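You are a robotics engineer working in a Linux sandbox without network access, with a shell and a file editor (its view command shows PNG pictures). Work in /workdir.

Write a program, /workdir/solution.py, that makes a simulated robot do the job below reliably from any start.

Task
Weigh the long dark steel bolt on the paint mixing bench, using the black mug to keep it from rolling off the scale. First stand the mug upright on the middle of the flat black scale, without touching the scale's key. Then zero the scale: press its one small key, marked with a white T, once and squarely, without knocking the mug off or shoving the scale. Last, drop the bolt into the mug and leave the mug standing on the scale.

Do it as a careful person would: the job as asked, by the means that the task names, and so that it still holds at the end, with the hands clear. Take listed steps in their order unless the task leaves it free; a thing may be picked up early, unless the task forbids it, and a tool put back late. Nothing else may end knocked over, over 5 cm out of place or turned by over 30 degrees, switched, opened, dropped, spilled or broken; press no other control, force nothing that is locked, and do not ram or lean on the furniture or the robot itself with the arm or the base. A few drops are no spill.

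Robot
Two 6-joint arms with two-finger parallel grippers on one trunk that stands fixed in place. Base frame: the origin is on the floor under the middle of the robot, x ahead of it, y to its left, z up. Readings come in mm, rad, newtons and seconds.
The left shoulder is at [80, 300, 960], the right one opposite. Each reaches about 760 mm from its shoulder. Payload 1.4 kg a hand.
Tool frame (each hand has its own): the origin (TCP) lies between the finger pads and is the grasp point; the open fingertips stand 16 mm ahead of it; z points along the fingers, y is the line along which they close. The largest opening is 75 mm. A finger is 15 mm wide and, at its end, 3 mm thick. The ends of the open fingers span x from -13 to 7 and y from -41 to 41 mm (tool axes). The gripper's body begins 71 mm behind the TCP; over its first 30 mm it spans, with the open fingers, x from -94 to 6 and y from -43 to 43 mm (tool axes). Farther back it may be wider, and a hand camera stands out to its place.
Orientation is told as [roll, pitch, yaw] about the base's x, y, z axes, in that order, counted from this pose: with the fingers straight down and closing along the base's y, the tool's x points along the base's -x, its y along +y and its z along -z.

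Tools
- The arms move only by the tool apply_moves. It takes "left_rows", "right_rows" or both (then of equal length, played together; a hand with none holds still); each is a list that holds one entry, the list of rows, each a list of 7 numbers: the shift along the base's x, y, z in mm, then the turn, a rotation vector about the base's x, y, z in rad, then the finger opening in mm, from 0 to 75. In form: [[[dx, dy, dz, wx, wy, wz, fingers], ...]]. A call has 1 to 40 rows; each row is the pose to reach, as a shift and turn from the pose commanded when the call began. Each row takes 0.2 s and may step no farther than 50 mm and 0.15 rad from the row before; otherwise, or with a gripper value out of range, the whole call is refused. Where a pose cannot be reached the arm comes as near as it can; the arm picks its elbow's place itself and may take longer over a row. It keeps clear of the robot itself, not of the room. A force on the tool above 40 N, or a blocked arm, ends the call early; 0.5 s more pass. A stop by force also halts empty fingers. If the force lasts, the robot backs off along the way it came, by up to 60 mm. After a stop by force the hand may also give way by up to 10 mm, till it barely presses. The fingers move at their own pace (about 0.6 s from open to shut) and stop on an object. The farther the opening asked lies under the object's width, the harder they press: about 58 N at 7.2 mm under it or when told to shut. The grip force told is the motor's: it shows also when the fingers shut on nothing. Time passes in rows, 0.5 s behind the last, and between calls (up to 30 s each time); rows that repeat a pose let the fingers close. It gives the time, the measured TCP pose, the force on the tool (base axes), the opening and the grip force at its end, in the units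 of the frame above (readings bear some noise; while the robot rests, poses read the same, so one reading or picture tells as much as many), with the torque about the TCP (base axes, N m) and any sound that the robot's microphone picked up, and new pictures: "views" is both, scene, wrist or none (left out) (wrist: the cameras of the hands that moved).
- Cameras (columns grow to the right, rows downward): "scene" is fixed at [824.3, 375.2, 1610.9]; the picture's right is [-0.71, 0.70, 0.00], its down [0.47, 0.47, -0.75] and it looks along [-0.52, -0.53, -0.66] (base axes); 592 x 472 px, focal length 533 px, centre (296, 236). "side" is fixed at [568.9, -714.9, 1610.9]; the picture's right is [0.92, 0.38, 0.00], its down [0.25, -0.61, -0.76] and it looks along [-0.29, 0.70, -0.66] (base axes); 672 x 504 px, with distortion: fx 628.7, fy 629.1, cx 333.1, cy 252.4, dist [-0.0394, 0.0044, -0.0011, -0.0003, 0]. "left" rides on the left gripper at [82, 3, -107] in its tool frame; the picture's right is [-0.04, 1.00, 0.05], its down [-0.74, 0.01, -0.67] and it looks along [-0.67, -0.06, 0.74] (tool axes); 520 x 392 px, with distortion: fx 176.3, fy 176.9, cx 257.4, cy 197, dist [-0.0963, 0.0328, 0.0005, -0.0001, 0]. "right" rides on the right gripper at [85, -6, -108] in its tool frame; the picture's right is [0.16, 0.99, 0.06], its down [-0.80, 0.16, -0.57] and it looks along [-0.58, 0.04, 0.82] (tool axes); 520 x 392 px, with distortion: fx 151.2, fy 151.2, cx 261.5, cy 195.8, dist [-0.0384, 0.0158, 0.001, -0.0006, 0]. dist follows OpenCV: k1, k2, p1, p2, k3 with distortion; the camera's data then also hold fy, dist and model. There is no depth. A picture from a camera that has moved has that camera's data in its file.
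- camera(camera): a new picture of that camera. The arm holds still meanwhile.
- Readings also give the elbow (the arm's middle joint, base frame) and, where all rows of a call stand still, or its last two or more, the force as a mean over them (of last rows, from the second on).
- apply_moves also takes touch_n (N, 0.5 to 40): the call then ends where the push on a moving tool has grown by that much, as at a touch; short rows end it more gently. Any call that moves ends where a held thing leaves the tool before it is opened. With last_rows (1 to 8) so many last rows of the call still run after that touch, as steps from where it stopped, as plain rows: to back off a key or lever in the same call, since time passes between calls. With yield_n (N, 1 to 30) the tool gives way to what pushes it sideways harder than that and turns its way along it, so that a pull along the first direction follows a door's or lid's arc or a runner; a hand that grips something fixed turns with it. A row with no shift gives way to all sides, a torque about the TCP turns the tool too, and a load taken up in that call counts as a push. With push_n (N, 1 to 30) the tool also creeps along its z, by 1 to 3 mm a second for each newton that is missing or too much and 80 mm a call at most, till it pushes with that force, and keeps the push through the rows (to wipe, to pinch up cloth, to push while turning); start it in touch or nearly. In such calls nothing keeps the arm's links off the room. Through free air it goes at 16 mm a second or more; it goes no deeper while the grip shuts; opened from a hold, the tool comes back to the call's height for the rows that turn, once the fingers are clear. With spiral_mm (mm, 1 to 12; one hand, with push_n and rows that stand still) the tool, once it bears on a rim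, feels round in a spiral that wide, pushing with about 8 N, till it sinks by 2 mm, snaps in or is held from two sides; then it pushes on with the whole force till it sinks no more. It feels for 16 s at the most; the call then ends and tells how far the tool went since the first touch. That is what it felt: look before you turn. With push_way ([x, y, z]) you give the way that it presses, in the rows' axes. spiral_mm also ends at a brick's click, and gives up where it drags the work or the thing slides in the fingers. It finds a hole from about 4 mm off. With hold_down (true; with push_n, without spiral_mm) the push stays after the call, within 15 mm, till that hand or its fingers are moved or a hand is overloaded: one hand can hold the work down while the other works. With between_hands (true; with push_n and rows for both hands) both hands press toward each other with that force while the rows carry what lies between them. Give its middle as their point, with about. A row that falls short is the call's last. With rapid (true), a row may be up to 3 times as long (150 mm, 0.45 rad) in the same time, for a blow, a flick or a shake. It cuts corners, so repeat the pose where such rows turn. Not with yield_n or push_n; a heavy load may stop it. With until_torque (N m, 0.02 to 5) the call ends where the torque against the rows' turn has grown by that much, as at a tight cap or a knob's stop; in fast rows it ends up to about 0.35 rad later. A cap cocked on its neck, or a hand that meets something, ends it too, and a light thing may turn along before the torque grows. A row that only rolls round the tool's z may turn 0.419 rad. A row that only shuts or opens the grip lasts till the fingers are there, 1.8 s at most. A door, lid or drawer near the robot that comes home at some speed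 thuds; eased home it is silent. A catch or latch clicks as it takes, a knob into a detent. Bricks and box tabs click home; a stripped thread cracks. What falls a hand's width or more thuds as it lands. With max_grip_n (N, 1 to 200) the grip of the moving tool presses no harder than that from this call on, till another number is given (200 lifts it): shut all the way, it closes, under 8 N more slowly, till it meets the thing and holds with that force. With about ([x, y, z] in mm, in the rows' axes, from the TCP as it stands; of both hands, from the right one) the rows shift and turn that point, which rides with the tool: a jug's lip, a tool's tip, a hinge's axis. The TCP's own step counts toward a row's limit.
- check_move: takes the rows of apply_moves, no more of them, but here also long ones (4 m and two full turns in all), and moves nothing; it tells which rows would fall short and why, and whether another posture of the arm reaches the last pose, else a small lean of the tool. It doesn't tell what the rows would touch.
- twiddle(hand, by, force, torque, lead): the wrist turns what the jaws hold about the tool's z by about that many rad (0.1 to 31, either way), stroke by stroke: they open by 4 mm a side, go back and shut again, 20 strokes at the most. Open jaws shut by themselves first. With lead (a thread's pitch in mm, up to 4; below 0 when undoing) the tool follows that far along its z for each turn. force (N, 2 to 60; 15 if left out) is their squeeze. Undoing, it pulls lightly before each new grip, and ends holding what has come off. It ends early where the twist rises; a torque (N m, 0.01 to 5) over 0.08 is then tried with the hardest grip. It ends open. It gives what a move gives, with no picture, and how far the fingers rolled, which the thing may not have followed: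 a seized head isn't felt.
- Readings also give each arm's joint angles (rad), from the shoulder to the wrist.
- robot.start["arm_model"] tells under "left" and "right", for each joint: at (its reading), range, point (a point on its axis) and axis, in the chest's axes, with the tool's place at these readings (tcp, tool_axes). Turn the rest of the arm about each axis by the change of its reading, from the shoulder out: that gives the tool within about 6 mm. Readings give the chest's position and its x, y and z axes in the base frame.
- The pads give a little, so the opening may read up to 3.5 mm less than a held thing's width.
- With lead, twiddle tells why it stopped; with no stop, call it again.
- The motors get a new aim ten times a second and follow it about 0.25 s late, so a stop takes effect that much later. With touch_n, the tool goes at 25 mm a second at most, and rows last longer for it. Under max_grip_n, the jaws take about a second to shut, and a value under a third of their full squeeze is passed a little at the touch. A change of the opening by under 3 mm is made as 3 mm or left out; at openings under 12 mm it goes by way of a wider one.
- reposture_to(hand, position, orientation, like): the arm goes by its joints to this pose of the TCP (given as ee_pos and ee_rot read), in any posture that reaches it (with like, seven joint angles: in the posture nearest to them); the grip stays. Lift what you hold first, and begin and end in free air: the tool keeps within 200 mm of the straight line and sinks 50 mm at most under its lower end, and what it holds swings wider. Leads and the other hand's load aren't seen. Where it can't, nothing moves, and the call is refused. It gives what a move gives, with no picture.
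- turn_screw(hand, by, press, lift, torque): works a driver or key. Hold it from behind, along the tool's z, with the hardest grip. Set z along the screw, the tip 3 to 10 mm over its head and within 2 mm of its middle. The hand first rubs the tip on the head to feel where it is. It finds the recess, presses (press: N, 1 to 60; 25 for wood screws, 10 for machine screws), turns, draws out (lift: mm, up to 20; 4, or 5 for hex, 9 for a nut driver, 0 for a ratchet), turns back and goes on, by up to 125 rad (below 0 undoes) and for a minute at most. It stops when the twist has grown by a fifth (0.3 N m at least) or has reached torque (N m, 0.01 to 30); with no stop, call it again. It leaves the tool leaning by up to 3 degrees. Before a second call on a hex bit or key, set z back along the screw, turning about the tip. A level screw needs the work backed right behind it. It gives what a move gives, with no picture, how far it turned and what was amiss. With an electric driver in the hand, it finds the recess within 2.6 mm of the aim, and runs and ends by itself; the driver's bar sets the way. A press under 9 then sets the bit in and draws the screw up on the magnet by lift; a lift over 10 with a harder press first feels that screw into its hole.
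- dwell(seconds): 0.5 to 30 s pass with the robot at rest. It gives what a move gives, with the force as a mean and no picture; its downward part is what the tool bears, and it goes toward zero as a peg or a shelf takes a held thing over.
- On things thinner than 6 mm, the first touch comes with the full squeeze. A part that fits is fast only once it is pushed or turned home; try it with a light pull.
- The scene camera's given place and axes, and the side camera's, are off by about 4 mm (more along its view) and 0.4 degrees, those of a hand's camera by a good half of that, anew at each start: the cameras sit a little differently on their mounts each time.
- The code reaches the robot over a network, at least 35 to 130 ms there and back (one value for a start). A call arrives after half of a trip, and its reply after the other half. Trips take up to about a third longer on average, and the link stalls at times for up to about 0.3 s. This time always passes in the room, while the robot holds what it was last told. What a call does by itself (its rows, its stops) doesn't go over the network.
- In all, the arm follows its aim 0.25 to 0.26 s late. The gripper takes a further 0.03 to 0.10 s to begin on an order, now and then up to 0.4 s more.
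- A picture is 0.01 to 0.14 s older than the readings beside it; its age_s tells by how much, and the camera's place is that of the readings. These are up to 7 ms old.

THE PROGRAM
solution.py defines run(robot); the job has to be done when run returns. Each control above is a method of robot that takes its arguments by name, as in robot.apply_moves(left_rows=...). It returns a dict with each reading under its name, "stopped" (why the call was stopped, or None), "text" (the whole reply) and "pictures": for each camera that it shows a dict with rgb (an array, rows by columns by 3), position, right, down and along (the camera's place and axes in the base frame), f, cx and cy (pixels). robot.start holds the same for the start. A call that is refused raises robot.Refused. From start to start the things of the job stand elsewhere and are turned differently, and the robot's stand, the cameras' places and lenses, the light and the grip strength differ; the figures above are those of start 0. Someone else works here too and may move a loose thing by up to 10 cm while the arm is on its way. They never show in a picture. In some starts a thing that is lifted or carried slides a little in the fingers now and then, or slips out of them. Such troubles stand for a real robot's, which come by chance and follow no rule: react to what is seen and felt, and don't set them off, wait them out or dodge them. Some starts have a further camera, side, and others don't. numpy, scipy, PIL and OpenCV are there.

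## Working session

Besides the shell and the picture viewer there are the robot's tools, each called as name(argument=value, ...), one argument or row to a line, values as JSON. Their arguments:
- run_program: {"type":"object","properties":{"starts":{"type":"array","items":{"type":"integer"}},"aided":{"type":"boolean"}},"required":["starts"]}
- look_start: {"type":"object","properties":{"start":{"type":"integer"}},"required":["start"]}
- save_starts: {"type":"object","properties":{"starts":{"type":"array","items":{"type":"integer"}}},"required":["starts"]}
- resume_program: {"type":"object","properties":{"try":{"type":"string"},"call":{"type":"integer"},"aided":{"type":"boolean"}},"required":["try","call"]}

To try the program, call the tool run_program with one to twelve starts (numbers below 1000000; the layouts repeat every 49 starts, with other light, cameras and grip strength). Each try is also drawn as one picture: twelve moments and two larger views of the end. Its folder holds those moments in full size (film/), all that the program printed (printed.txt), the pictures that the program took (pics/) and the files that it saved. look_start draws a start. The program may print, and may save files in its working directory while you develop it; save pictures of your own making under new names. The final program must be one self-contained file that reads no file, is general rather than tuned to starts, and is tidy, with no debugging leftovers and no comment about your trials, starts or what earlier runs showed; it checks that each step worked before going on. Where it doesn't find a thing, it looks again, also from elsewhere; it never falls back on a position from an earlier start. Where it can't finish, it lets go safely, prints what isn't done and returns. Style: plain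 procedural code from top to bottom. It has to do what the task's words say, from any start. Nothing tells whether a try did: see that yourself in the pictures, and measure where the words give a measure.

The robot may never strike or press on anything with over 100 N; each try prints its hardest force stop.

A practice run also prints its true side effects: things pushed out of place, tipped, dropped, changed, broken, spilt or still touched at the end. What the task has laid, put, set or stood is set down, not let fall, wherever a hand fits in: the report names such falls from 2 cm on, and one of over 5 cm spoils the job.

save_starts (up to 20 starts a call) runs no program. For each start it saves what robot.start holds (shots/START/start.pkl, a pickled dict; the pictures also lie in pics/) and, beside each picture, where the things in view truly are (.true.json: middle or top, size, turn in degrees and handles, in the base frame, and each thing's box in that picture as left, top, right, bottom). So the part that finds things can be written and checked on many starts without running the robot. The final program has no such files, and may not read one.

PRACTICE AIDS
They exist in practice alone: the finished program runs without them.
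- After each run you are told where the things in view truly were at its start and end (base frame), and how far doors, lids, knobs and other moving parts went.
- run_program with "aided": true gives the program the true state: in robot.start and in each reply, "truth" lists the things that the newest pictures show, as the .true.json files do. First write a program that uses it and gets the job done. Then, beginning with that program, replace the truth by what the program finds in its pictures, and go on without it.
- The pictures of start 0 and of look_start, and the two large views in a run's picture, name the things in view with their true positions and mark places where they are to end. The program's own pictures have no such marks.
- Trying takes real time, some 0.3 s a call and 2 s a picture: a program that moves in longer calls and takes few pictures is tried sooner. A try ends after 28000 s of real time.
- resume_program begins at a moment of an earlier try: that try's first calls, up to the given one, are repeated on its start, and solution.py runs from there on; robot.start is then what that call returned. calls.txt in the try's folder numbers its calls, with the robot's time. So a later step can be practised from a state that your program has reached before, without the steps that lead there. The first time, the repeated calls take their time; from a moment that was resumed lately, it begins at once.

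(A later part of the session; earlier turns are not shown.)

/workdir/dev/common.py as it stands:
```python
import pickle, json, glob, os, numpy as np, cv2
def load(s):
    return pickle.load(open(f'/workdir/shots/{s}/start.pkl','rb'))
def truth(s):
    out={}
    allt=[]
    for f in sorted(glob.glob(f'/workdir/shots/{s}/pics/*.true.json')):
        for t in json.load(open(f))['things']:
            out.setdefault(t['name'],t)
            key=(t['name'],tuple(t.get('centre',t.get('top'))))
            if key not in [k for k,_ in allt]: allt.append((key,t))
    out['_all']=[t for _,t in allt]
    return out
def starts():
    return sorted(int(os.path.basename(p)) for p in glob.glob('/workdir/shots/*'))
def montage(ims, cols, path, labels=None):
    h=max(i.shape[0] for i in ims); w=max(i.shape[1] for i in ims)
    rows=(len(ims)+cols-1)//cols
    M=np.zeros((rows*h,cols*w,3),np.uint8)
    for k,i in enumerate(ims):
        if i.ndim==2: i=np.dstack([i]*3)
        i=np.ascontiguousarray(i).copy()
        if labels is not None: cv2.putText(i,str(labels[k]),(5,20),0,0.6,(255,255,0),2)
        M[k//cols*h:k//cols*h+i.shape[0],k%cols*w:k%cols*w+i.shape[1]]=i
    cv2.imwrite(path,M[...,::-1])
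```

View /workdir/view/sc0.png

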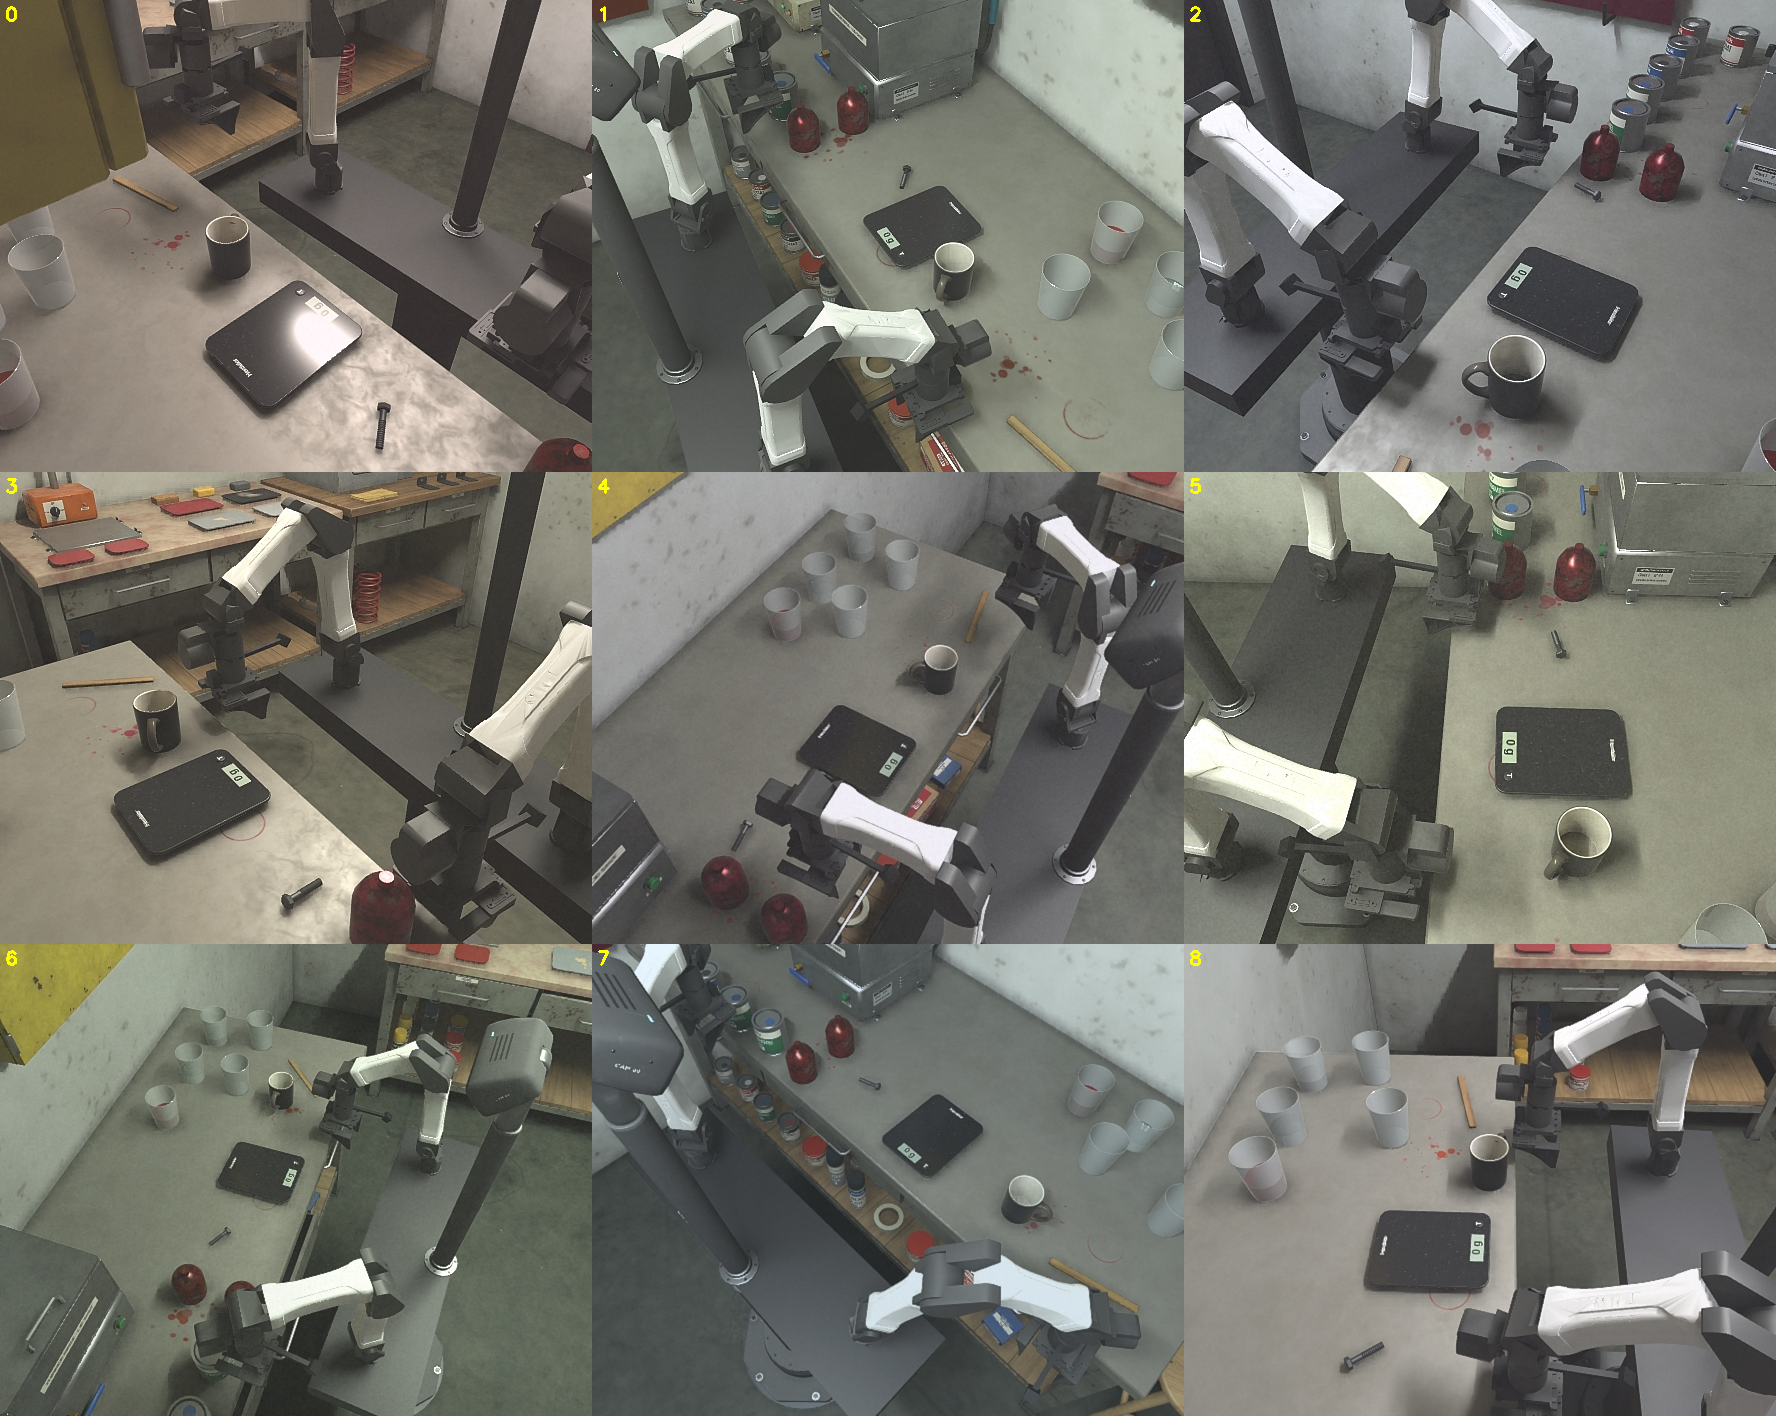

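View /workdir/view/sc9.png

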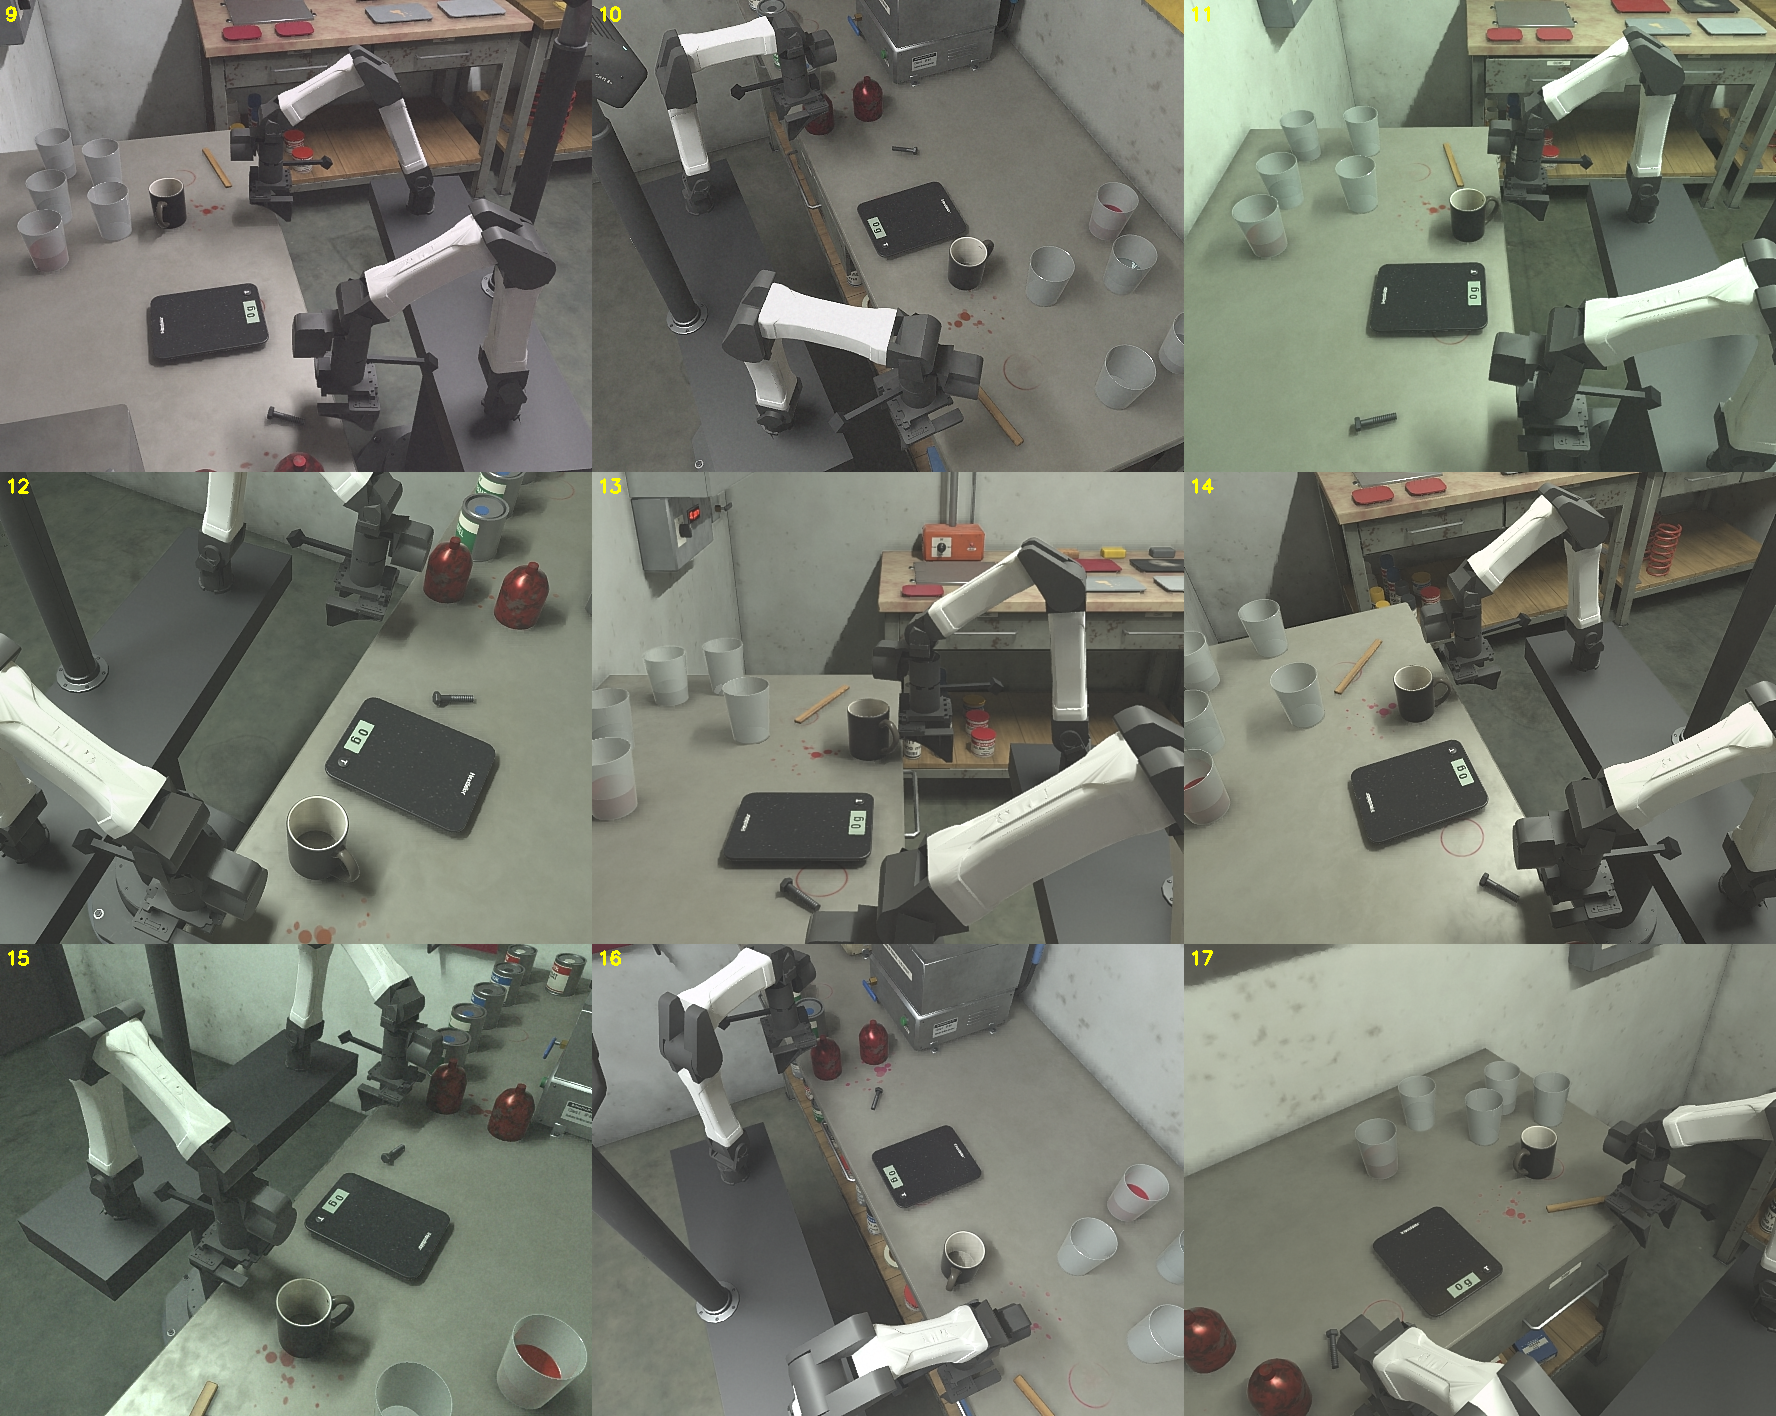

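View /workdir/view/sc18.png

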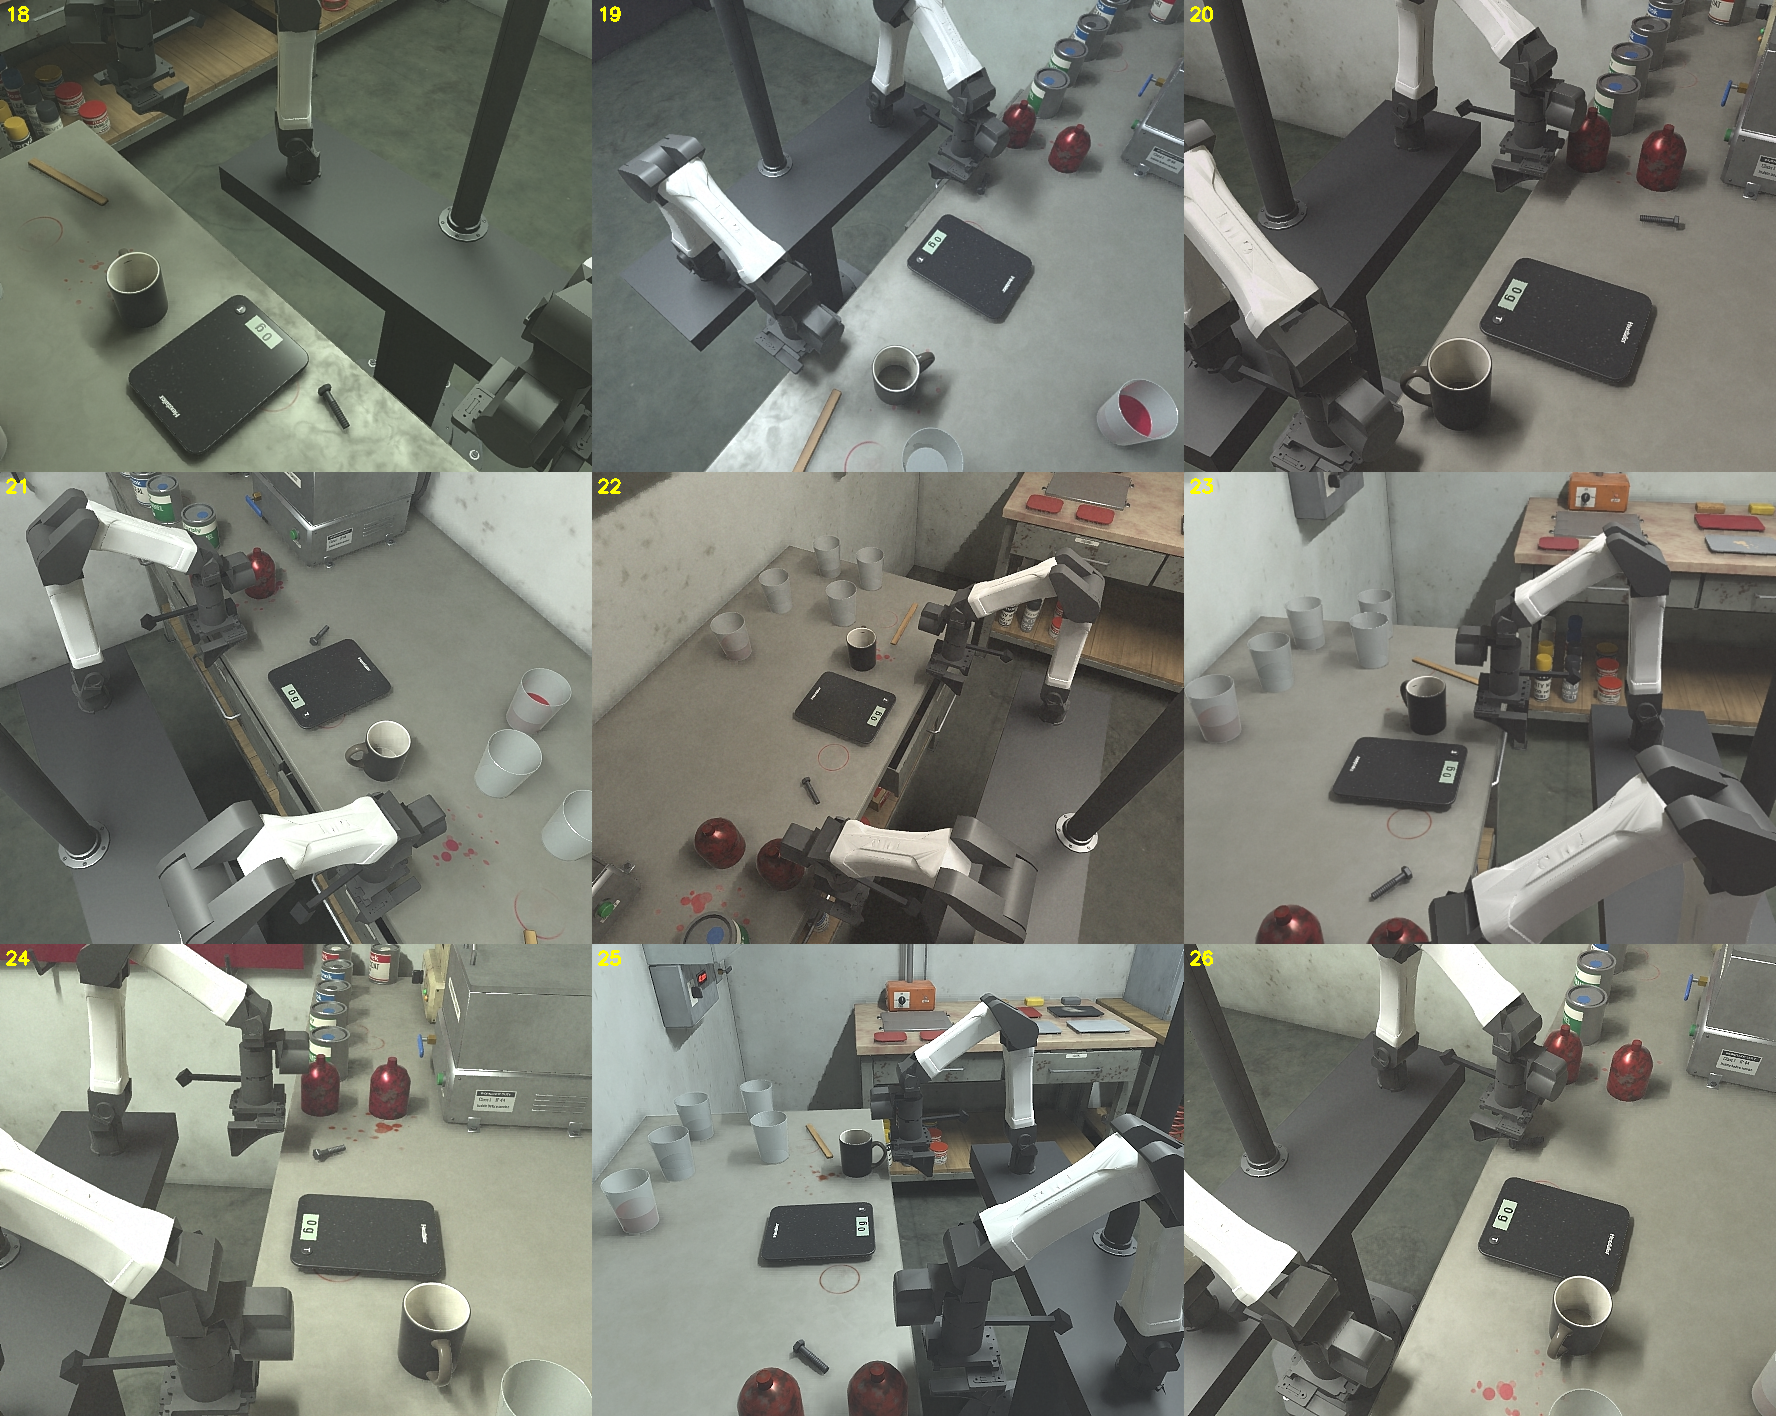

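```bash
cd /workdir/dev; cat > m2.py <<'EOF'
from common import *
np.set_printoptions(suppress=True,precision=2,linewidth=200)
from scipy.spatial.transform import Rotation as Rot
R0=np.diag([-1.,1,-1])
for s in starts():
    d=load(s); P=d['pictures']
    print(s,end=' ')
    for c in ('scene','side'):
        p=P[c]; print(c,np.round(p['position']).astype(int),p['rgb'].shape[:2],int(p['f']),'D' if 'dist' in p else '-',end=' ')
    for h in ('left','right'):
        p=P[h]; R=Rot.from_euler('xyz',d[h+'_ee_rot']).as_matrix()@R0
        print('|',h[0],np.round(d[h+'_ee_pos']).astype(int),np.round(R.T@(np.array(p['position'])-d[h+'_ee_pos'])).astype(int),R.T@np.array(p['along']),p['rgb'].shape[1],int(p['f']),p.get('model','-')[0],end=' ')
    print()
print({k:v for k,v in P['left'].items() if k!='rgb'})
EOF
python3 m2.py
```

```text
0 scene [ 824  375 1611] (472, 592) 533 - side [ 569 -715 1611] (504, 672) 628 D | l [ 306  300 1033] [  81    2 -109] [-0.67 -0.06  0.74] 520 176 r | r [ 236 -462 1035] [  85   -6 -107] [-0.57  0.04  0.82] 520 151 r 
1 scene [  54 -763 1952] (472, 592) 648 - side [ 138  710 1715] (504, 672) 476 D | l [ 237  463 1034] [  81   10 -107] [-0.66 -0.03  0.75] 520 174 r | r [ 302 -299  884] [  81  -11 -111] [-0.64  0.12  0.76] 520 164 r 
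2 scene [ 694 -672 1587] (472, 592) 536 - side [ 183  630 1587] (504, 672) 448 D | l [306 298 886] [  84   11 -112] [-0.56 -0.04  0.83] 520 181 r | r [ 303 -298  885] [  85  -11 -110] [-0.64  0.01  0.77] 520 182 r 
3 scene [ 791  594 1552] (472, 592) 574 - side [ 136 1131 2170] (504, 672) 647 D | l [306 300 886] [  75   12 -107] [-0.58 -0.06  0.82] 520 160 r | r [ 307 -302  885] [  79   -4 -109] [-0.62  0.11  0.77] 520 168 r 
4 scene [  23  666 2093] (472, 592) 648 - side [ 588 -606 1822] (504, 672) 586 D | l [ 306  300 1032] [  78    3 -108] [-0.66 -0.01  0.75] 520 198 r | r [ 237 -463 1034] [  82   -7 -108] [-0.57  0.03  0.82] 520 163 r 
5 scene [ 521 -527 1751] (472, 592) 569 - side [ 117  547 1590] (504, 672) 445 D | l [299 244 885] [  77    9 -111] [-0.63 -0.07  0.77] 520 135 r | r [ 306 -300  884] [  88   -5 -109] [-0.63  0.11  0.77] 520 212 r 
6 scene [  66  747 2134] (472, 592) 530 - side [ 588  564 1855] (504, 672) 569 D | l [ 237  462 1034] [  81    2 -110] [-0.64 -0.13  0.76] 520 160 r | r [ 306 -300  884] [  80   -9 -111] [-0.67  0.07  0.74] 520 168 r 
7 scene [ -83 -506 1900] (472, 592) 486 - side [ 692 -879 2174] (504, 672) 647 D | l [ 235  460 1035] [  77    1 -109] [-0.61 -0.01  0.79] 520 144 r | r [ 250 -596  886] [  85   -4 -106] [-0.59  0.05  0.81] 520 226 r 
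8 scene [ 388  536 1703] (472, 592) 512 - side [ 662 -521 1703] (504, 672) 631 D | l [301 244 885] [  83   11 -108] [-0.67 -0.07  0.74] 520 154 r | r [ 306 -302  884] [  81  -11 -112] [-0.59  0.03  0.8 ] 520 168 r 
9 scene [ 500  975 1833] (472, 592) 648 - side [ 189 -650 1623] (504, 672) 564 D | l [305 298 887] [  78    5 -107] [-0.58 -0.01  0.81] 520 153 r | r [ 394 -297  885] [  78   -8 -107] [-0.54  0.12  0.84] 520 152 r 
10 scene [  59 -815 2044] (472, 592) 632 - side [ 630  426 1777] (504, 672) 501 D | l [ 306  298 1033] [  78   10 -110] [-0.62 -0.08  0.78] 520 163 r | r [ 236 -459 1034] [  83  -11 -109] [-0.61  0.11  0.79] 520 159 r 
11 scene [ 446  604 1628] (472, 592) 486 - side [ 412 -899 1858] (504, 672) 660 D | l [298 247 885] [  82    8 -110] [-0.61 -0.05  0.79] 520 150 r | r [ 305 -300  884] [  77   -7 -107] [-0.66  0.    0.75] 520 165 r 
12 scene [ 582 -536 1706] (472, 592) 648 - side [ 222  525 1702] (504, 672) 450 D | l [308 302 886] [  86    4 -109] [-0.66 -0.02  0.75] 520 166 r | r [ 306 -300  884] [  82  -10 -107] [-0.66  0.13  0.74] 520 163 r 
13 scene [ 351  711 1510] (472, 592) 639 - side [ 747 -734 1510] (504, 672) 674 D | l [307 300 886] [  81   11 -110] [-0.56 -0.05  0.83] 520 180 r | r [ 294 -375  884] [  81  -12 -107] [-0.65 -0.    0.76] 520 153 r 
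14 scene [ 580  540 1660] (472, 592) 512 - side [ 742 1049 2187] (504, 672) 654 D | l [300 244 886] [  83    4 -109] [-0.56 -0.02  0.83] 520 163 r | r [ 306 -298  885] [  84   -5 -105] [-0.65  0.13  0.75] 520 224 r 
15 scene [ 712 -665 1590] (472, 592) 524 - side [ 785  472 1590] (504, 672) 601 D | l [300 246 885] [  79    2 -111] [-0.66 -0.11  0.74] 520 184 r | r [ 306 -301  884] [  85   -3 -106] [-0.65 -0.    0.76] 520 160 r 
16 scene [ 167 -413 1818] (472, 592) 463 - side [ 561  573 1818] (504, 672) 499 D | l [ 236  463 1034] [  83    8 -110] [-0.67 -0.13  0.74] 520 175 r | r [ 307 -302  884] [  80   -9 -108] [-0.6   0.09  0.8 ] 520 150 r 
17 scene [  41  445 1723] (472, 592) 535 - side [ 190 -553 1679] (504, 672) 483 D | l [306 301 885] [  82    7 -111] [-0.67 -0.12  0.74] 520 146 r | r [ 308 -298  885] [  84   -2 -111] [-0.58  0.02  0.81] 520 145 r 
18 scene [ 733  328 1732] (472, 592) 648 - side [ 150 -623 1732] (504, 672) 654 D | l [ 306  299 1032] [  86    5 -113] [-0.57 -0.01  0.82] 520 185 r | r [ 236 -462 1034] [  81   -9 -106] [-0.67  0.09  0.73] 520 180 r 
19 scene [ 674 -453 1747] (472, 592) 463 - side [ 679  415 1747] (504, 672) 520 D | l [299 244 885] [  82    4 -112] [-0.65 -0.04  0.76] 520 169 r | r [ 307 -300  884] [  87   -6 -111] [-0.58  0.05  0.82] 520 164 r 
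20 scene [ 654 -672 1624] (472, 592) 635 - side [ 142  582 1578] (504, 672) 450 D | l [299 246 885] [  79    8 -108] [-0.61 -0.11  0.78] 520 174 r | r [ 294 -378  885] [  78  -11 -109] [-0.65  0.01  0.76] 520 169 r 
21 scene [ 130 -458 1725] (472, 592) 500 - side [-103 -874 2304] (504, 672) 667 D | l [305 300 885] [  77    2 -108] [-0.56 -0.04  0.83] 520 183 r | r [ 305 -303  885] [  80   -5 -108] [-0.64  0.    0.77] 520 186 r 
22 scene [ 191  474 1745] (472, 592) 418 - side [ -70 -612 2012] (504, 672) 660 D | l [307 302 884] [  80   12 -110] [-0.68 -0.    0.74] 520 158 r | r [ 305 -298  884] [  84   -7 -110] [-0.61  0.13  0.78] 520 258 r 
23 scene [ 271  713 1605] (472, 592) 611 - side [ 972  831 1809] (504, 672) 654 D | l [292 377 885] [  82    5 -112] [-0.62 -0.    0.78] 520 168 r | r [ 306 -298  884] [  78  -12 -106] [-0.61  0.04  0.79] 520 168 r 
24 scene [ 455 -706 1542] (472, 592) 633 - side [ 906  510 1542] (504, 672) 592 D | l [306 300 884] [  80    9 -109] [-0.66 -0.02  0.75] 520 162 r | r [ 305 -298  884] [  88   -6 -110] [-0.59  0.12  0.8 ] 520 175 r 
25 scene [ 481  719 1529] (472, 592) 478 - side [  387 -1052  1707] (504, 672) 641 D | l [306 302 886] [  84   12 -111] [-0.66 -0.01  0.75] 520 225 r | r [ 307 -300  885] [  79  -11 -107] [-0.66  0.1   0.74] 520 210 r 
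26 scene [ 652 -509 1705] (472, 592) 596 - side [ 155 -762 1964] (504, 672) 654 D | l [303 246 886] [  84    7 -112] [-0.61 -0.03  0.79] 520 273 r | r [ 302 -300  884] [  80   -3 -110] [-0.57  0.1   0.81] 520 194 r 
27 scene [ -66 -565 1860] (472, 592) 508 - side [ 685  359 1860] (504, 672) 660 D | l [306 298 884] [  77    4 -107] [-0.65 -0.03  0.76] 520 227 r | r [ 204 -618  885] [  79   -3 -106] [-0.66  0.07  0.75] 520 178 r 
28 scene [ 674  375 1737] (472, 592) 621 - side [-119 -380 1737] (504, 672) 650 D | l [ 306  302 1032] [  81    9 -110] [-0.67 -0.07  0.74] 520 167 r | r [ 236 -463 1034] [  85   -6 -111] [-0.63  0.06  0.78] 520 165 r 
29 scene [ 190  942 1972] (472, 592) 648 - side [ 477 -500 1823] (504, 672) 531 D | l [ 239  461 1034] [  89    5 -113] [-0.59 -0.01  0.81] 520 175 r | r [ 306 -300  884] [  80   -8 -105] [-0.56  0.08  0.83] 520 165 r 
30 scene [ 251 -656 1586] (472, 592) 520 - side [ 399  652 1586] (504, 672) 543 D | l [299 245 885] [  81   12 -112] [-0.64 -0.07  0.77] 520 145 r | r [ 309 -299  886] [  85  -11 -106] [-0.6   0.13  0.79] 520 159 r 
31 scene [ 566  628 1538] (472, 592) 648 - side [ 798 -723 1538] (504, 672) 571 D | l [ 306  300 1033] [  81    5 -108] [-0.6  0.   0.8] 520 179 r | r [ 236 -462 1034] [  84  -10 -106] [-0.63  0.08  0.77] 520 185 r 
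32 scene [ 458  752 1554] (472, 592) 452 - side [ 300 -680 1554] (504, 672) 647 D | l [295 245 889] [  85    2 -108] [-0.59 -0.1   0.8 ] 520 164 r | r [ 302 -300  884] [  82  -12 -109] [-0.6   0.11  0.79] 520 142 r 
33 scene [ 888  393 1566] (472, 592) 505 - side [  686 -1055  1754] (504, 672) 660 D | l [ 306  298 1033] [  81    4 -107] [-0.63 -0.07  0.78] 520 182 r | r [ 237 -462 1034] [  80   -2 -108] [-0.55  0.07  0.83] 520 162 r 
34 scene [ -38 -364 1747] (472, 592) 584 - side [ 641 -449 1798] (504, 672) 560 D | l [ 237  463 1034] [  80    7 -111] [-0.62 -0.03  0.79] 520 161 r | r [ 307 -302  884] [  85  -10 -110] [-0.59  0.03  0.81] 520 181 r 
35 scene [ 278  611 2079] (472, 592) 648 - side [  84 -491 1795] (504, 672) 634 D | l [ 306  302 1033] [  81    7 -111] [-0.61 -0.07  0.79] 520 152 r | r [ 237 -463 1034] [  83   -9 -108] [-0.67  0.09  0.73] 520 156 r 
36 scene [   8 -589 1876] (472, 592) 508 - side [ 782  860 1817] (504, 672) 654 D | l [307 298 884] [  78    3 -109] [-0.67 -0.05  0.74] 520 174 r | r [ 198 -615  885] [  81   -4 -112] [-0.64  0.01  0.77] 520 136 r 
37 scene [ 668  886 1849] (472, 592) 648 - side [1026 -770 1849] (504, 672) 647 D | l [398 302 887] [  84    5 -108] [-0.55 -0.06  0.83] 520 171 r | r [ 394 -298  885] [  78  -13 -107] [-0.57  0.    0.83] 520 161 r 
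38 scene [ 272 -982 1899] (472, 592) 648 - side [ 734  550 1555] (504, 672) 540 D | l [ 309  299 1033] [  84    6 -110] [-0.57 -0.09  0.82] 520 188 r | r [ 237 -463 1034] [  82   -7 -107] [-0.62  0.12  0.78] 520 169 r 
39 scene [  42  607 1713] (472, 592) 422 - side [ 658 -412 1779] (504, 672) 524 D | l [ 239  464 1035] [  83    6 -113] [-0.64 -0.11  0.76] 520 174 r | r [ 306 -298  884] [  80   -8 -108] [-0.59  0.09  0.81] 520 175 r 
{'position': array([ 154.6,  468.1, 1147.3]), 'right': array([0.16, 0.99, 0.01]), 'down': array([ 0.75, -0.12,  0.66]), 'along': array([ 0.65, -0.1 , -0.76]), 'f': 174.5, 'cx': 249.5, 'cy': 195.2, 'fy': 173.9, 'dist': array([-0.04,  0.01,  0.  , -0.  ,  0.  ]), 'model': 'radial', 'age_s': 0.045}
```

```bash
cd /workdir/dev; cat >> common.py <<'EOF'
from scipy.spatial.transform import Rotation as Rot
np.set_printoptions(suppress=True,precision=2,linewidth=200)
R0=np.diag([-1.,1,-1])
def toolR(rot): return Rot.from_euler('xyz',rot).as_matrix()@R0
def proj(p,X):
    X=np.atleast_2d(np.asarray(X,float))
    R=np.array([p['right'],p['down'],p['along']])
    c=(X-p['position'])@R.T
    x=c[:,0]/c[:,2]; y=c[:,1]/c[:,2]
    k1,k2,p1,p2,k3=p.get('dist',[0]*5)
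    r=x*x+y*y; g=1+k1*r+k2*r*r+k3*r**3
    xd=x*g+2*p1*x*y+p2*(r+2*x*x); yd=y*g+p1*(r+2*y*y)+2*p2*x*y
    return np.c_[xd*p['f']+p['cx'],yd*p.get('fy',p['f'])+p['cy']]
def crop(im,c,r,k,gamma=1.0):
    M=np.array([[k,0,-k*(c[0]-r)],[0,k,-k*(c[1]-r)]],float)
    o=cv2.warpAffine(im,M,(int(2*r*k),int(2*r*k)),flags=cv2.INTER_CUBIC)
    if gamma!=1: o=(255*(o/255.)**gamma).astype(np.uint8)
    return o
EOF
cat > m3.py <<'EOF'
from common import *
ims=[]
for s,c,h in [(24,'scene','left'),(13,'scene','right'),(12,'scene','left'),(3,'scene','right'),(31,'scene','right'),(13,'side','left')]:
    d=load(s); p=d['pictures'][c]; T=np.array(d[h+'_ee_pos']); R=toolR(d[h+'_ee_rot'])
    ce=proj(p,T+R@[-20,0,-80])[0]
    r=70;k=4
    o=crop(p['rgb'],ce,r,k,0.6)
    for q in [[0,0,0],[0,40,16],[0,-40,16],[-94,0,-71],[6,0,-71],[82,0,-108]]:
        u=(proj(p,T+R@q)[0]-ce+r)*k
        cv2.circle(o,tuple(u.astype(int)),3,(255,0,0),-1)
    ims.append(o)
montage(ims,3,'/workdir/view/a.png')
EOF
python3 m3.py
```

```text
(no output)
```

View /workdir/view/a.png

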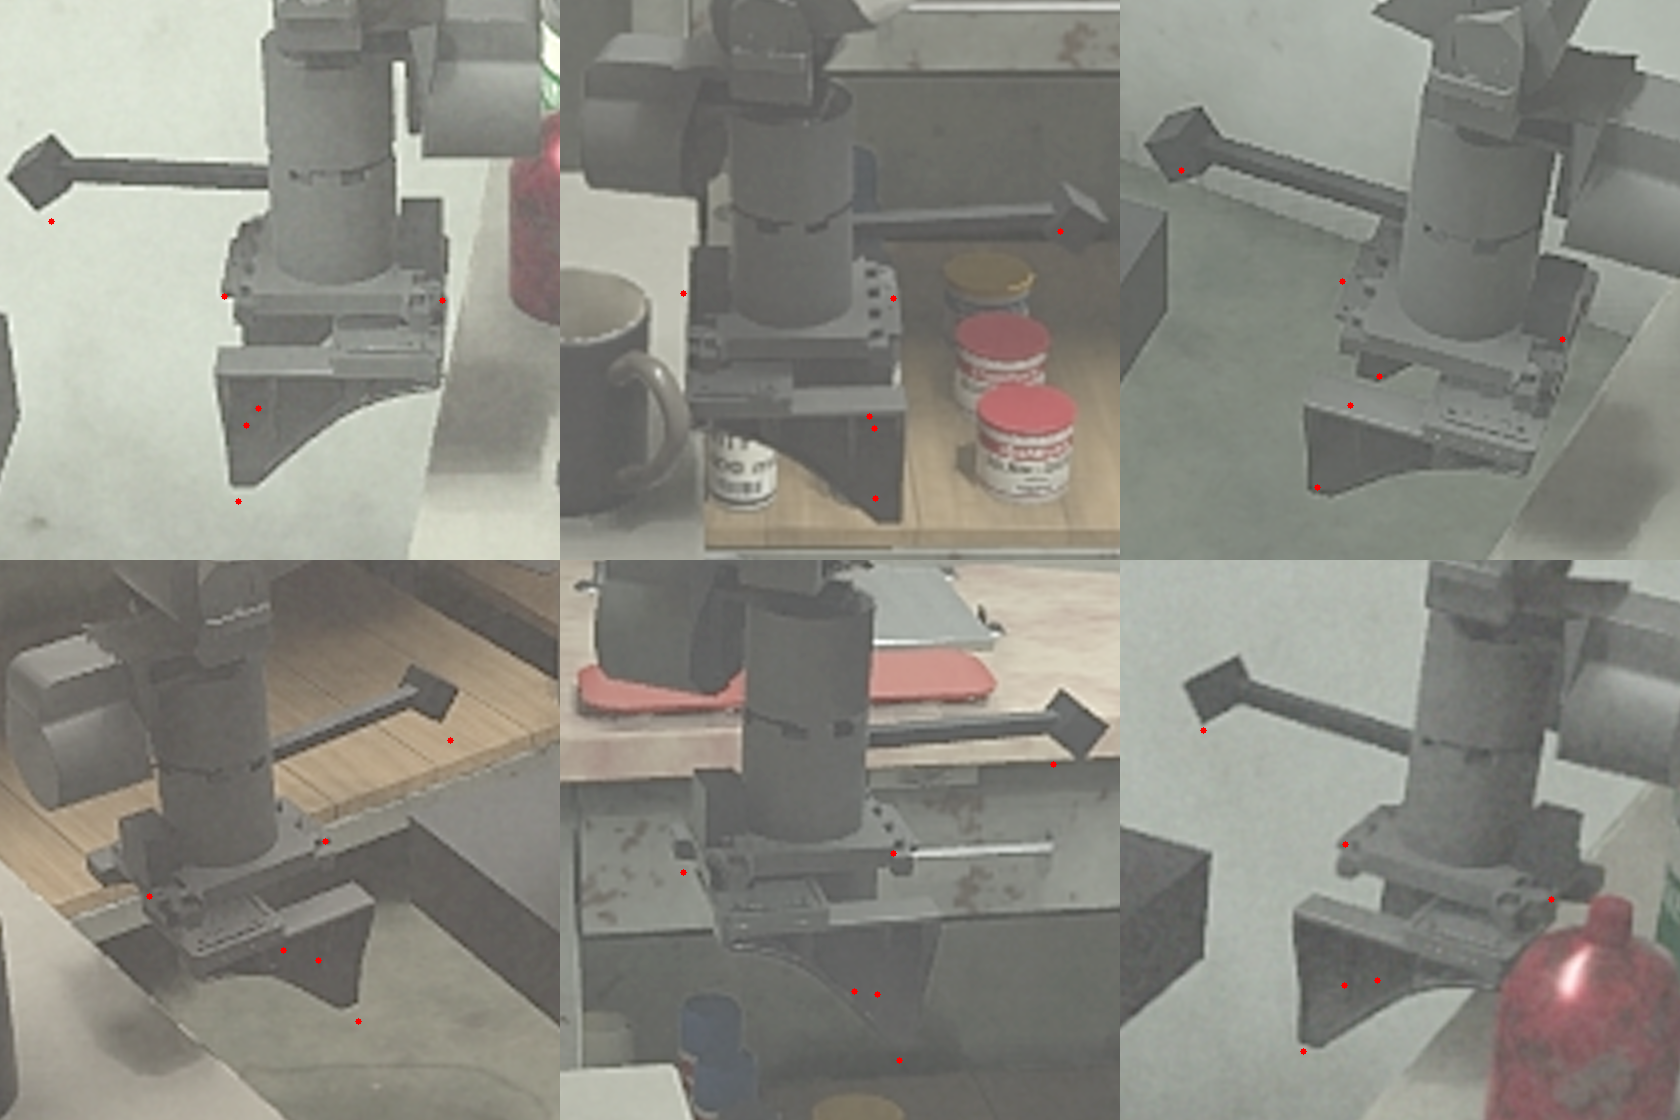

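```bash
cd /workdir; cat > solution.py <<'EOF'
import numpy as np, pickle
from scipy.spatial.transform import Rotation as Rot
np.set_printoptions(suppress=True,precision=2,linewidth=200)
R0=np.diag([-1.,1,-1])
LOG=[]
def pose(st,h): return np.array(st[h+'_ee_pos'],float), Rot.from_euler('xyz',st[h+'_ee_rot']).as_matrix()@R0
def ori(yaw,pitch,roll=0):
    return (Rot.from_euler('z',yaw,degrees=True)*Rot.from_euler('y',-pitch,degrees=True)*Rot.from_euler('z',roll,degrees=True)).as_matrix()@R0
def go(robot,st,h,p,R,g,views='none',step=30,**kw):
    p0,Ra=pose(st,h)
    d=np.array(p)-p0; w=Rot.from_matrix(R@Ra.T).as_rotvec()
    n=int(max(1,np.ceil(np.linalg.norm(d)/step),np.ceil(np.linalg.norm(w)/0.12)))
    rows=[[*(d*k/n),*(w*k/n),g] for k in range(1,n+1)]
    rows+=[rows[-1]]*2
    rows=[[float(x) for x in r] for r in rows]
    st=robot.apply_moves(**{h+'_rows':[rows]},views=views,**kw)
    p1,R1=pose(st,h)
    print(h,np.array(p),'err',p1-p,np.degrees(Rot.from_matrix(R1@R.T).as_rotvec()),'F',st[h+'_force'],st['stopped'],st[h+'_gripper_width'])
    LOG.append(dict(st,hand=h))
    return st
def run(robot):
    st=robot.start
    print(st.keys(), type(st['truth']))
    T={t['name']:t for t in (st['truth']['things'] if isinstance(st['truth'],dict) else st['truth'])}
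    pan=np.array(T['kitchen scale pan']['top'])
    for h,s in (('left',1),('right',-1)):
        p,R=pose(st,h)
        st=go(robot,st,h,[p[0],p[1],1035],R,75)
        st=go(robot,st,h,[330,s*330,1100],ori(0,25),75)
    for h,s in (('right',-1),('left',1)):
        az=np.degrees(np.arctan2(pan[1]-s*300,pan[0]-60))
        for d,y,pi,ro,g in [([-40,0,160],0,20,0,75),([-40,0,120],0,20,0,40),([0,0,120],0,40,0,20),([0,s*40,90],0,50,0,0),([-100,-55,50],0,10,0,0),([-100,-55,20],0,20,0,0),([-80,0,130],0,10,60,0),([-80,0,130],0,10,-60,75),([-40,0,160],0,20,0,75)]:
            st=go(robot,st,h,pan+d,ori(az+y,pi,ro),g,views='both' if pi>=50 else 'wrist')
        st=go(robot,st,h,[330,s*330,1100],ori(0,25),75)
    print(st['text'])
    pickle.dump(LOG,open('log.pkl','wb'))
EOF
```

```text
(no output)
```

run_program(
  starts=[19],
  aided=true,
)

```text
start 19: the program ran to its end; ended at 43 s after 24 calls; force stops 0; side effects: none; picture: runs/003_start19/film.png
truly, at the start (base frame, mm): mug middle [546.0, -238.0, 937.0], turned 65.0 degrees; kitchen scale pan top [525.0, 39.0, 908.0], turned -87.0 degrees; kitchen scale tare button middle [424.0, -22.0, 909.0], slid to -0.0 (shut 0.0, open 2.0); twelve mm long bolt middle [414.0, 248.0, 898.0], turned 16.0 degrees; spray gun cup middle [390.0, 432.0, 947.0], turned -99.0 degrees; stirring stick middle [491.0, -424.0, 894.0], turned -75.0 degrees; grommet middle [423.0, 339.0, 719.0], turned -114.0 degrees; mixing bench middle drawer middle [455.0, 375.0, 750.0], slid to 59.1 (shut 0.0, open 336.0); mixing bench right drawer middle [546.0, -244.0, 750.0], slid to 0.0 (shut 0.0, open 336.0); dull hub cap middle [366.0, 483.0, 726.0], turned -83.0 degrees; kitchen scale middle [507.0, 38.0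, 899.0], turned -87.0 degrees; spray gun cup middle [530.0, 439.0, 947.0], turned -100.0 degrees; engine enamel tin middle [392.0, 578.0, 939.0], turned -101.0 degrees; mixing cup middle [666.0, -332.0, 945.0], turned -145.0 degrees; dull hub cap middle [358.0, 616.0, 726.0], turned -83.0 degrees
truly, at the end (base frame, mm): mug middle [546.0, -238.0, 937.0], turned 65.0 degrees; kitchen scale pan top [525.0, 39.0, 908.0], turned -87.0 degrees; kitchen scale tare button middle [424.0, -22.0, 909.0], slid to -0.0 (shut 0.0, open 2.0); twelve mm long bolt middle [414.0, 248.0, 898.0], turned 16.0 degrees; spray gun cup middle [390.0, 432.0, 947.0], turned -99.0 degrees; spray gun cup middle [530.0, 439.0, 947.0], turned -100.0 degrees; stirring stick middle [491.0, -424.0, 894.0], turned -75.0 degrees; engine enamel tin middle [392.0, 578.0, 939.0], turned -101.0 degrees; mixing bench middle drawer middle [455.0, 375.0, 750.0], slid to 59.1 (shut 0.0, open 336.0); mixing cup middle [666.0, -332.0, 945.0], turned -145.0 degrees; kitchen scale middle [507.0, 38.0, 899.0], turned -87.0 degrees; dull hub cap middle [366.0, 483.0, 726.0], turned -83.0 degrees; gun washer start button middle [622.0, 584.0, 960.0], slid to -0.0 (shut 0.0, open 4.0); mixing bench right drawer middle [546.0, -244.0, 750.0], slid to 0.0 (shut 0.0, open 336.0); engine enamel tin middle [374.0, 724.0, 939.0], turned -79.0 degrees
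truly, parts that move: kitchen scale tare button slides from 0 (shut) to 2 (open) mm: -0 at the start, -0 to 2 on the way, -0 at the end; mixing bench middle drawer slides from 0 (shut) to 336 (open) mm: 59.1 at the start, 59.1 to 59.1 on the way, 59.1 at the end; mixing bench right drawer slides from 0 (shut) to 336 (open) mm: 0 at the start, 0 to 0 on the way, 0 at the end; gun washer start button slides from 0 (shut) to 4 (open) mm: -0 at the start, -0 to -0 on the way, -0 at the end
.54] F [-2.5, -2.3, 0.5] None 20.1
right [525.  -1. 998.] err [ 6.   4.3 -6.3] [-0.79  0.39  0.04] F [6.0, 4.1, 2.9] None 0.0
right [425. -16. 958.] err [-3.5 -2.2  2.6] [ 0.82 -0.35  0.72] F [-5.8, -4.9, -2.5] None 0.0
right [425. -16. 928.] err [-0.7  0.2 -0.3] [-0.32  0.9  -0.07] F [5.0, 2.9, 3.5] None 0.0
right [ 445.   39. 1038.] err [ -2.7 -22.7 -56.6] [ 10.88  -0.56 -29.67] F [-6.0, -6.5, -3.8] None 0.0
right [ 445.   39. 1038.] err [ -2.7 -20.2 -59.5] [-11.73 -17.25  84.42] F [-2.0, -3.7, -2.4] None 74.7
right [ 485.   39. 1068.] err [-42.4 -20.2 -88.5] [-7.15 -2.65 25.19] F [-0.4, -1.4, -3.4] None 74.7
right [ 330 -330 1100] err [-4.2 -9.4 -0.1] [ 0.85  2.31 -0.03] F [0.7, -0.2, -1.5] None 74.7
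left [ 485.   39. 1068.] err [-39.1  70.8  14. ] [-1.56 -2.75  7.1 ] F [-5.9, 3.4, -4.9] None 75.0
left [ 485.   39. 1028.] err [-29.   55.   36.6] [-1.04 -1.85  5.66] F [-4.2, 1.8, -3.0] None 39.9
left [ 525.   39. 1028.] err [ 1.3 -1.4 -5.9] [0.63 0.31 0.13] F [4.5, -2.5, 2.3] None 20.1
left [525.  79. 998.] err [-0.3 -2.  -2. ] [ 0.25  0.3  -0.34] F [4.2, -2.3, 0.8] None 0.0
left [425. -16. 958.] err [ 7.3  4.4 12.3] [-2.76 -3.87 -0.43] F [-5.1, 5.0, -2.2] None 0.0
left [425. -16. 928.] err [0.4 0.9 0.2] [0.25 0.45 0.54] F [5.3, -4.0, 2.6] None 0.0
left [ 445.   39. 1038.] err [-12.2 -12.8 -34.1] [  2.16  -3.9  -16.79] F [-9.5, 5.7, -4.8] None 0.0
left [ 445.   39. 1038.] err [-11.3 -12.1 -34.2] [-18.14   7.49  98.17] F [-10.3, 5.7, -4.7] None 75.0
left [ 485.   39. 1068.] err [-49.1 -11.9 -61.7] [-6.48 10.66 37.15] F [-2.0, 0.1, -1.3] None 75.0
left [ 330  330 1100] err [ 1.7  1.9 -5.1] [0.94 1.05 0.14] F [0.9, 0.1, -0.8] None 75.0
time: 43.4
left_ee_pos: [331.7, 331.9, 1094.9]
left_ee_rot: [0.018, -0.418, -0.005]
left_force: [0.9, 0.1, -0.8]
left_mean force: [0.73, -0.26, -0.52]
left_moment: [0.03, -0.02, 0.03]
left_gripper_width: 75.0
left_gripper_force: 0.1
left_joint angles: [-0.119, -0.115, 0.0, 1.475, 1.367, 1.538, -0.113]
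left_elbow: [50.1, 299.0, 1221.9]
right_ee_pos: [325.8, -339.4, 1100.0]
right_ee_rot: [0.016, -0.396, -0.007]
right_force: [0.2, 0.2, -2.1]
right_mean force: [0.35, 0.44, -1.86]
right_moment: [-0.03, -0.05, -0.06]
right_gripper_width: 74.7
right_gripper_force: 0.1
right_joint angles: [-0.171, -0.099, 0.0, 1.431, 1.421, 1.492, -0.152]
right_elbow: [54.2, -299.0, 1223.1]
left joints allow a turn about the tool's z of: [2.094, -2.269]
chest position: [0.0, 0.0, 959.8]
chest axes: [[1.0, 0.0, 0.0], [0.0, 1.0, 0.0], [0.0, 0.0, 1.0]]
```

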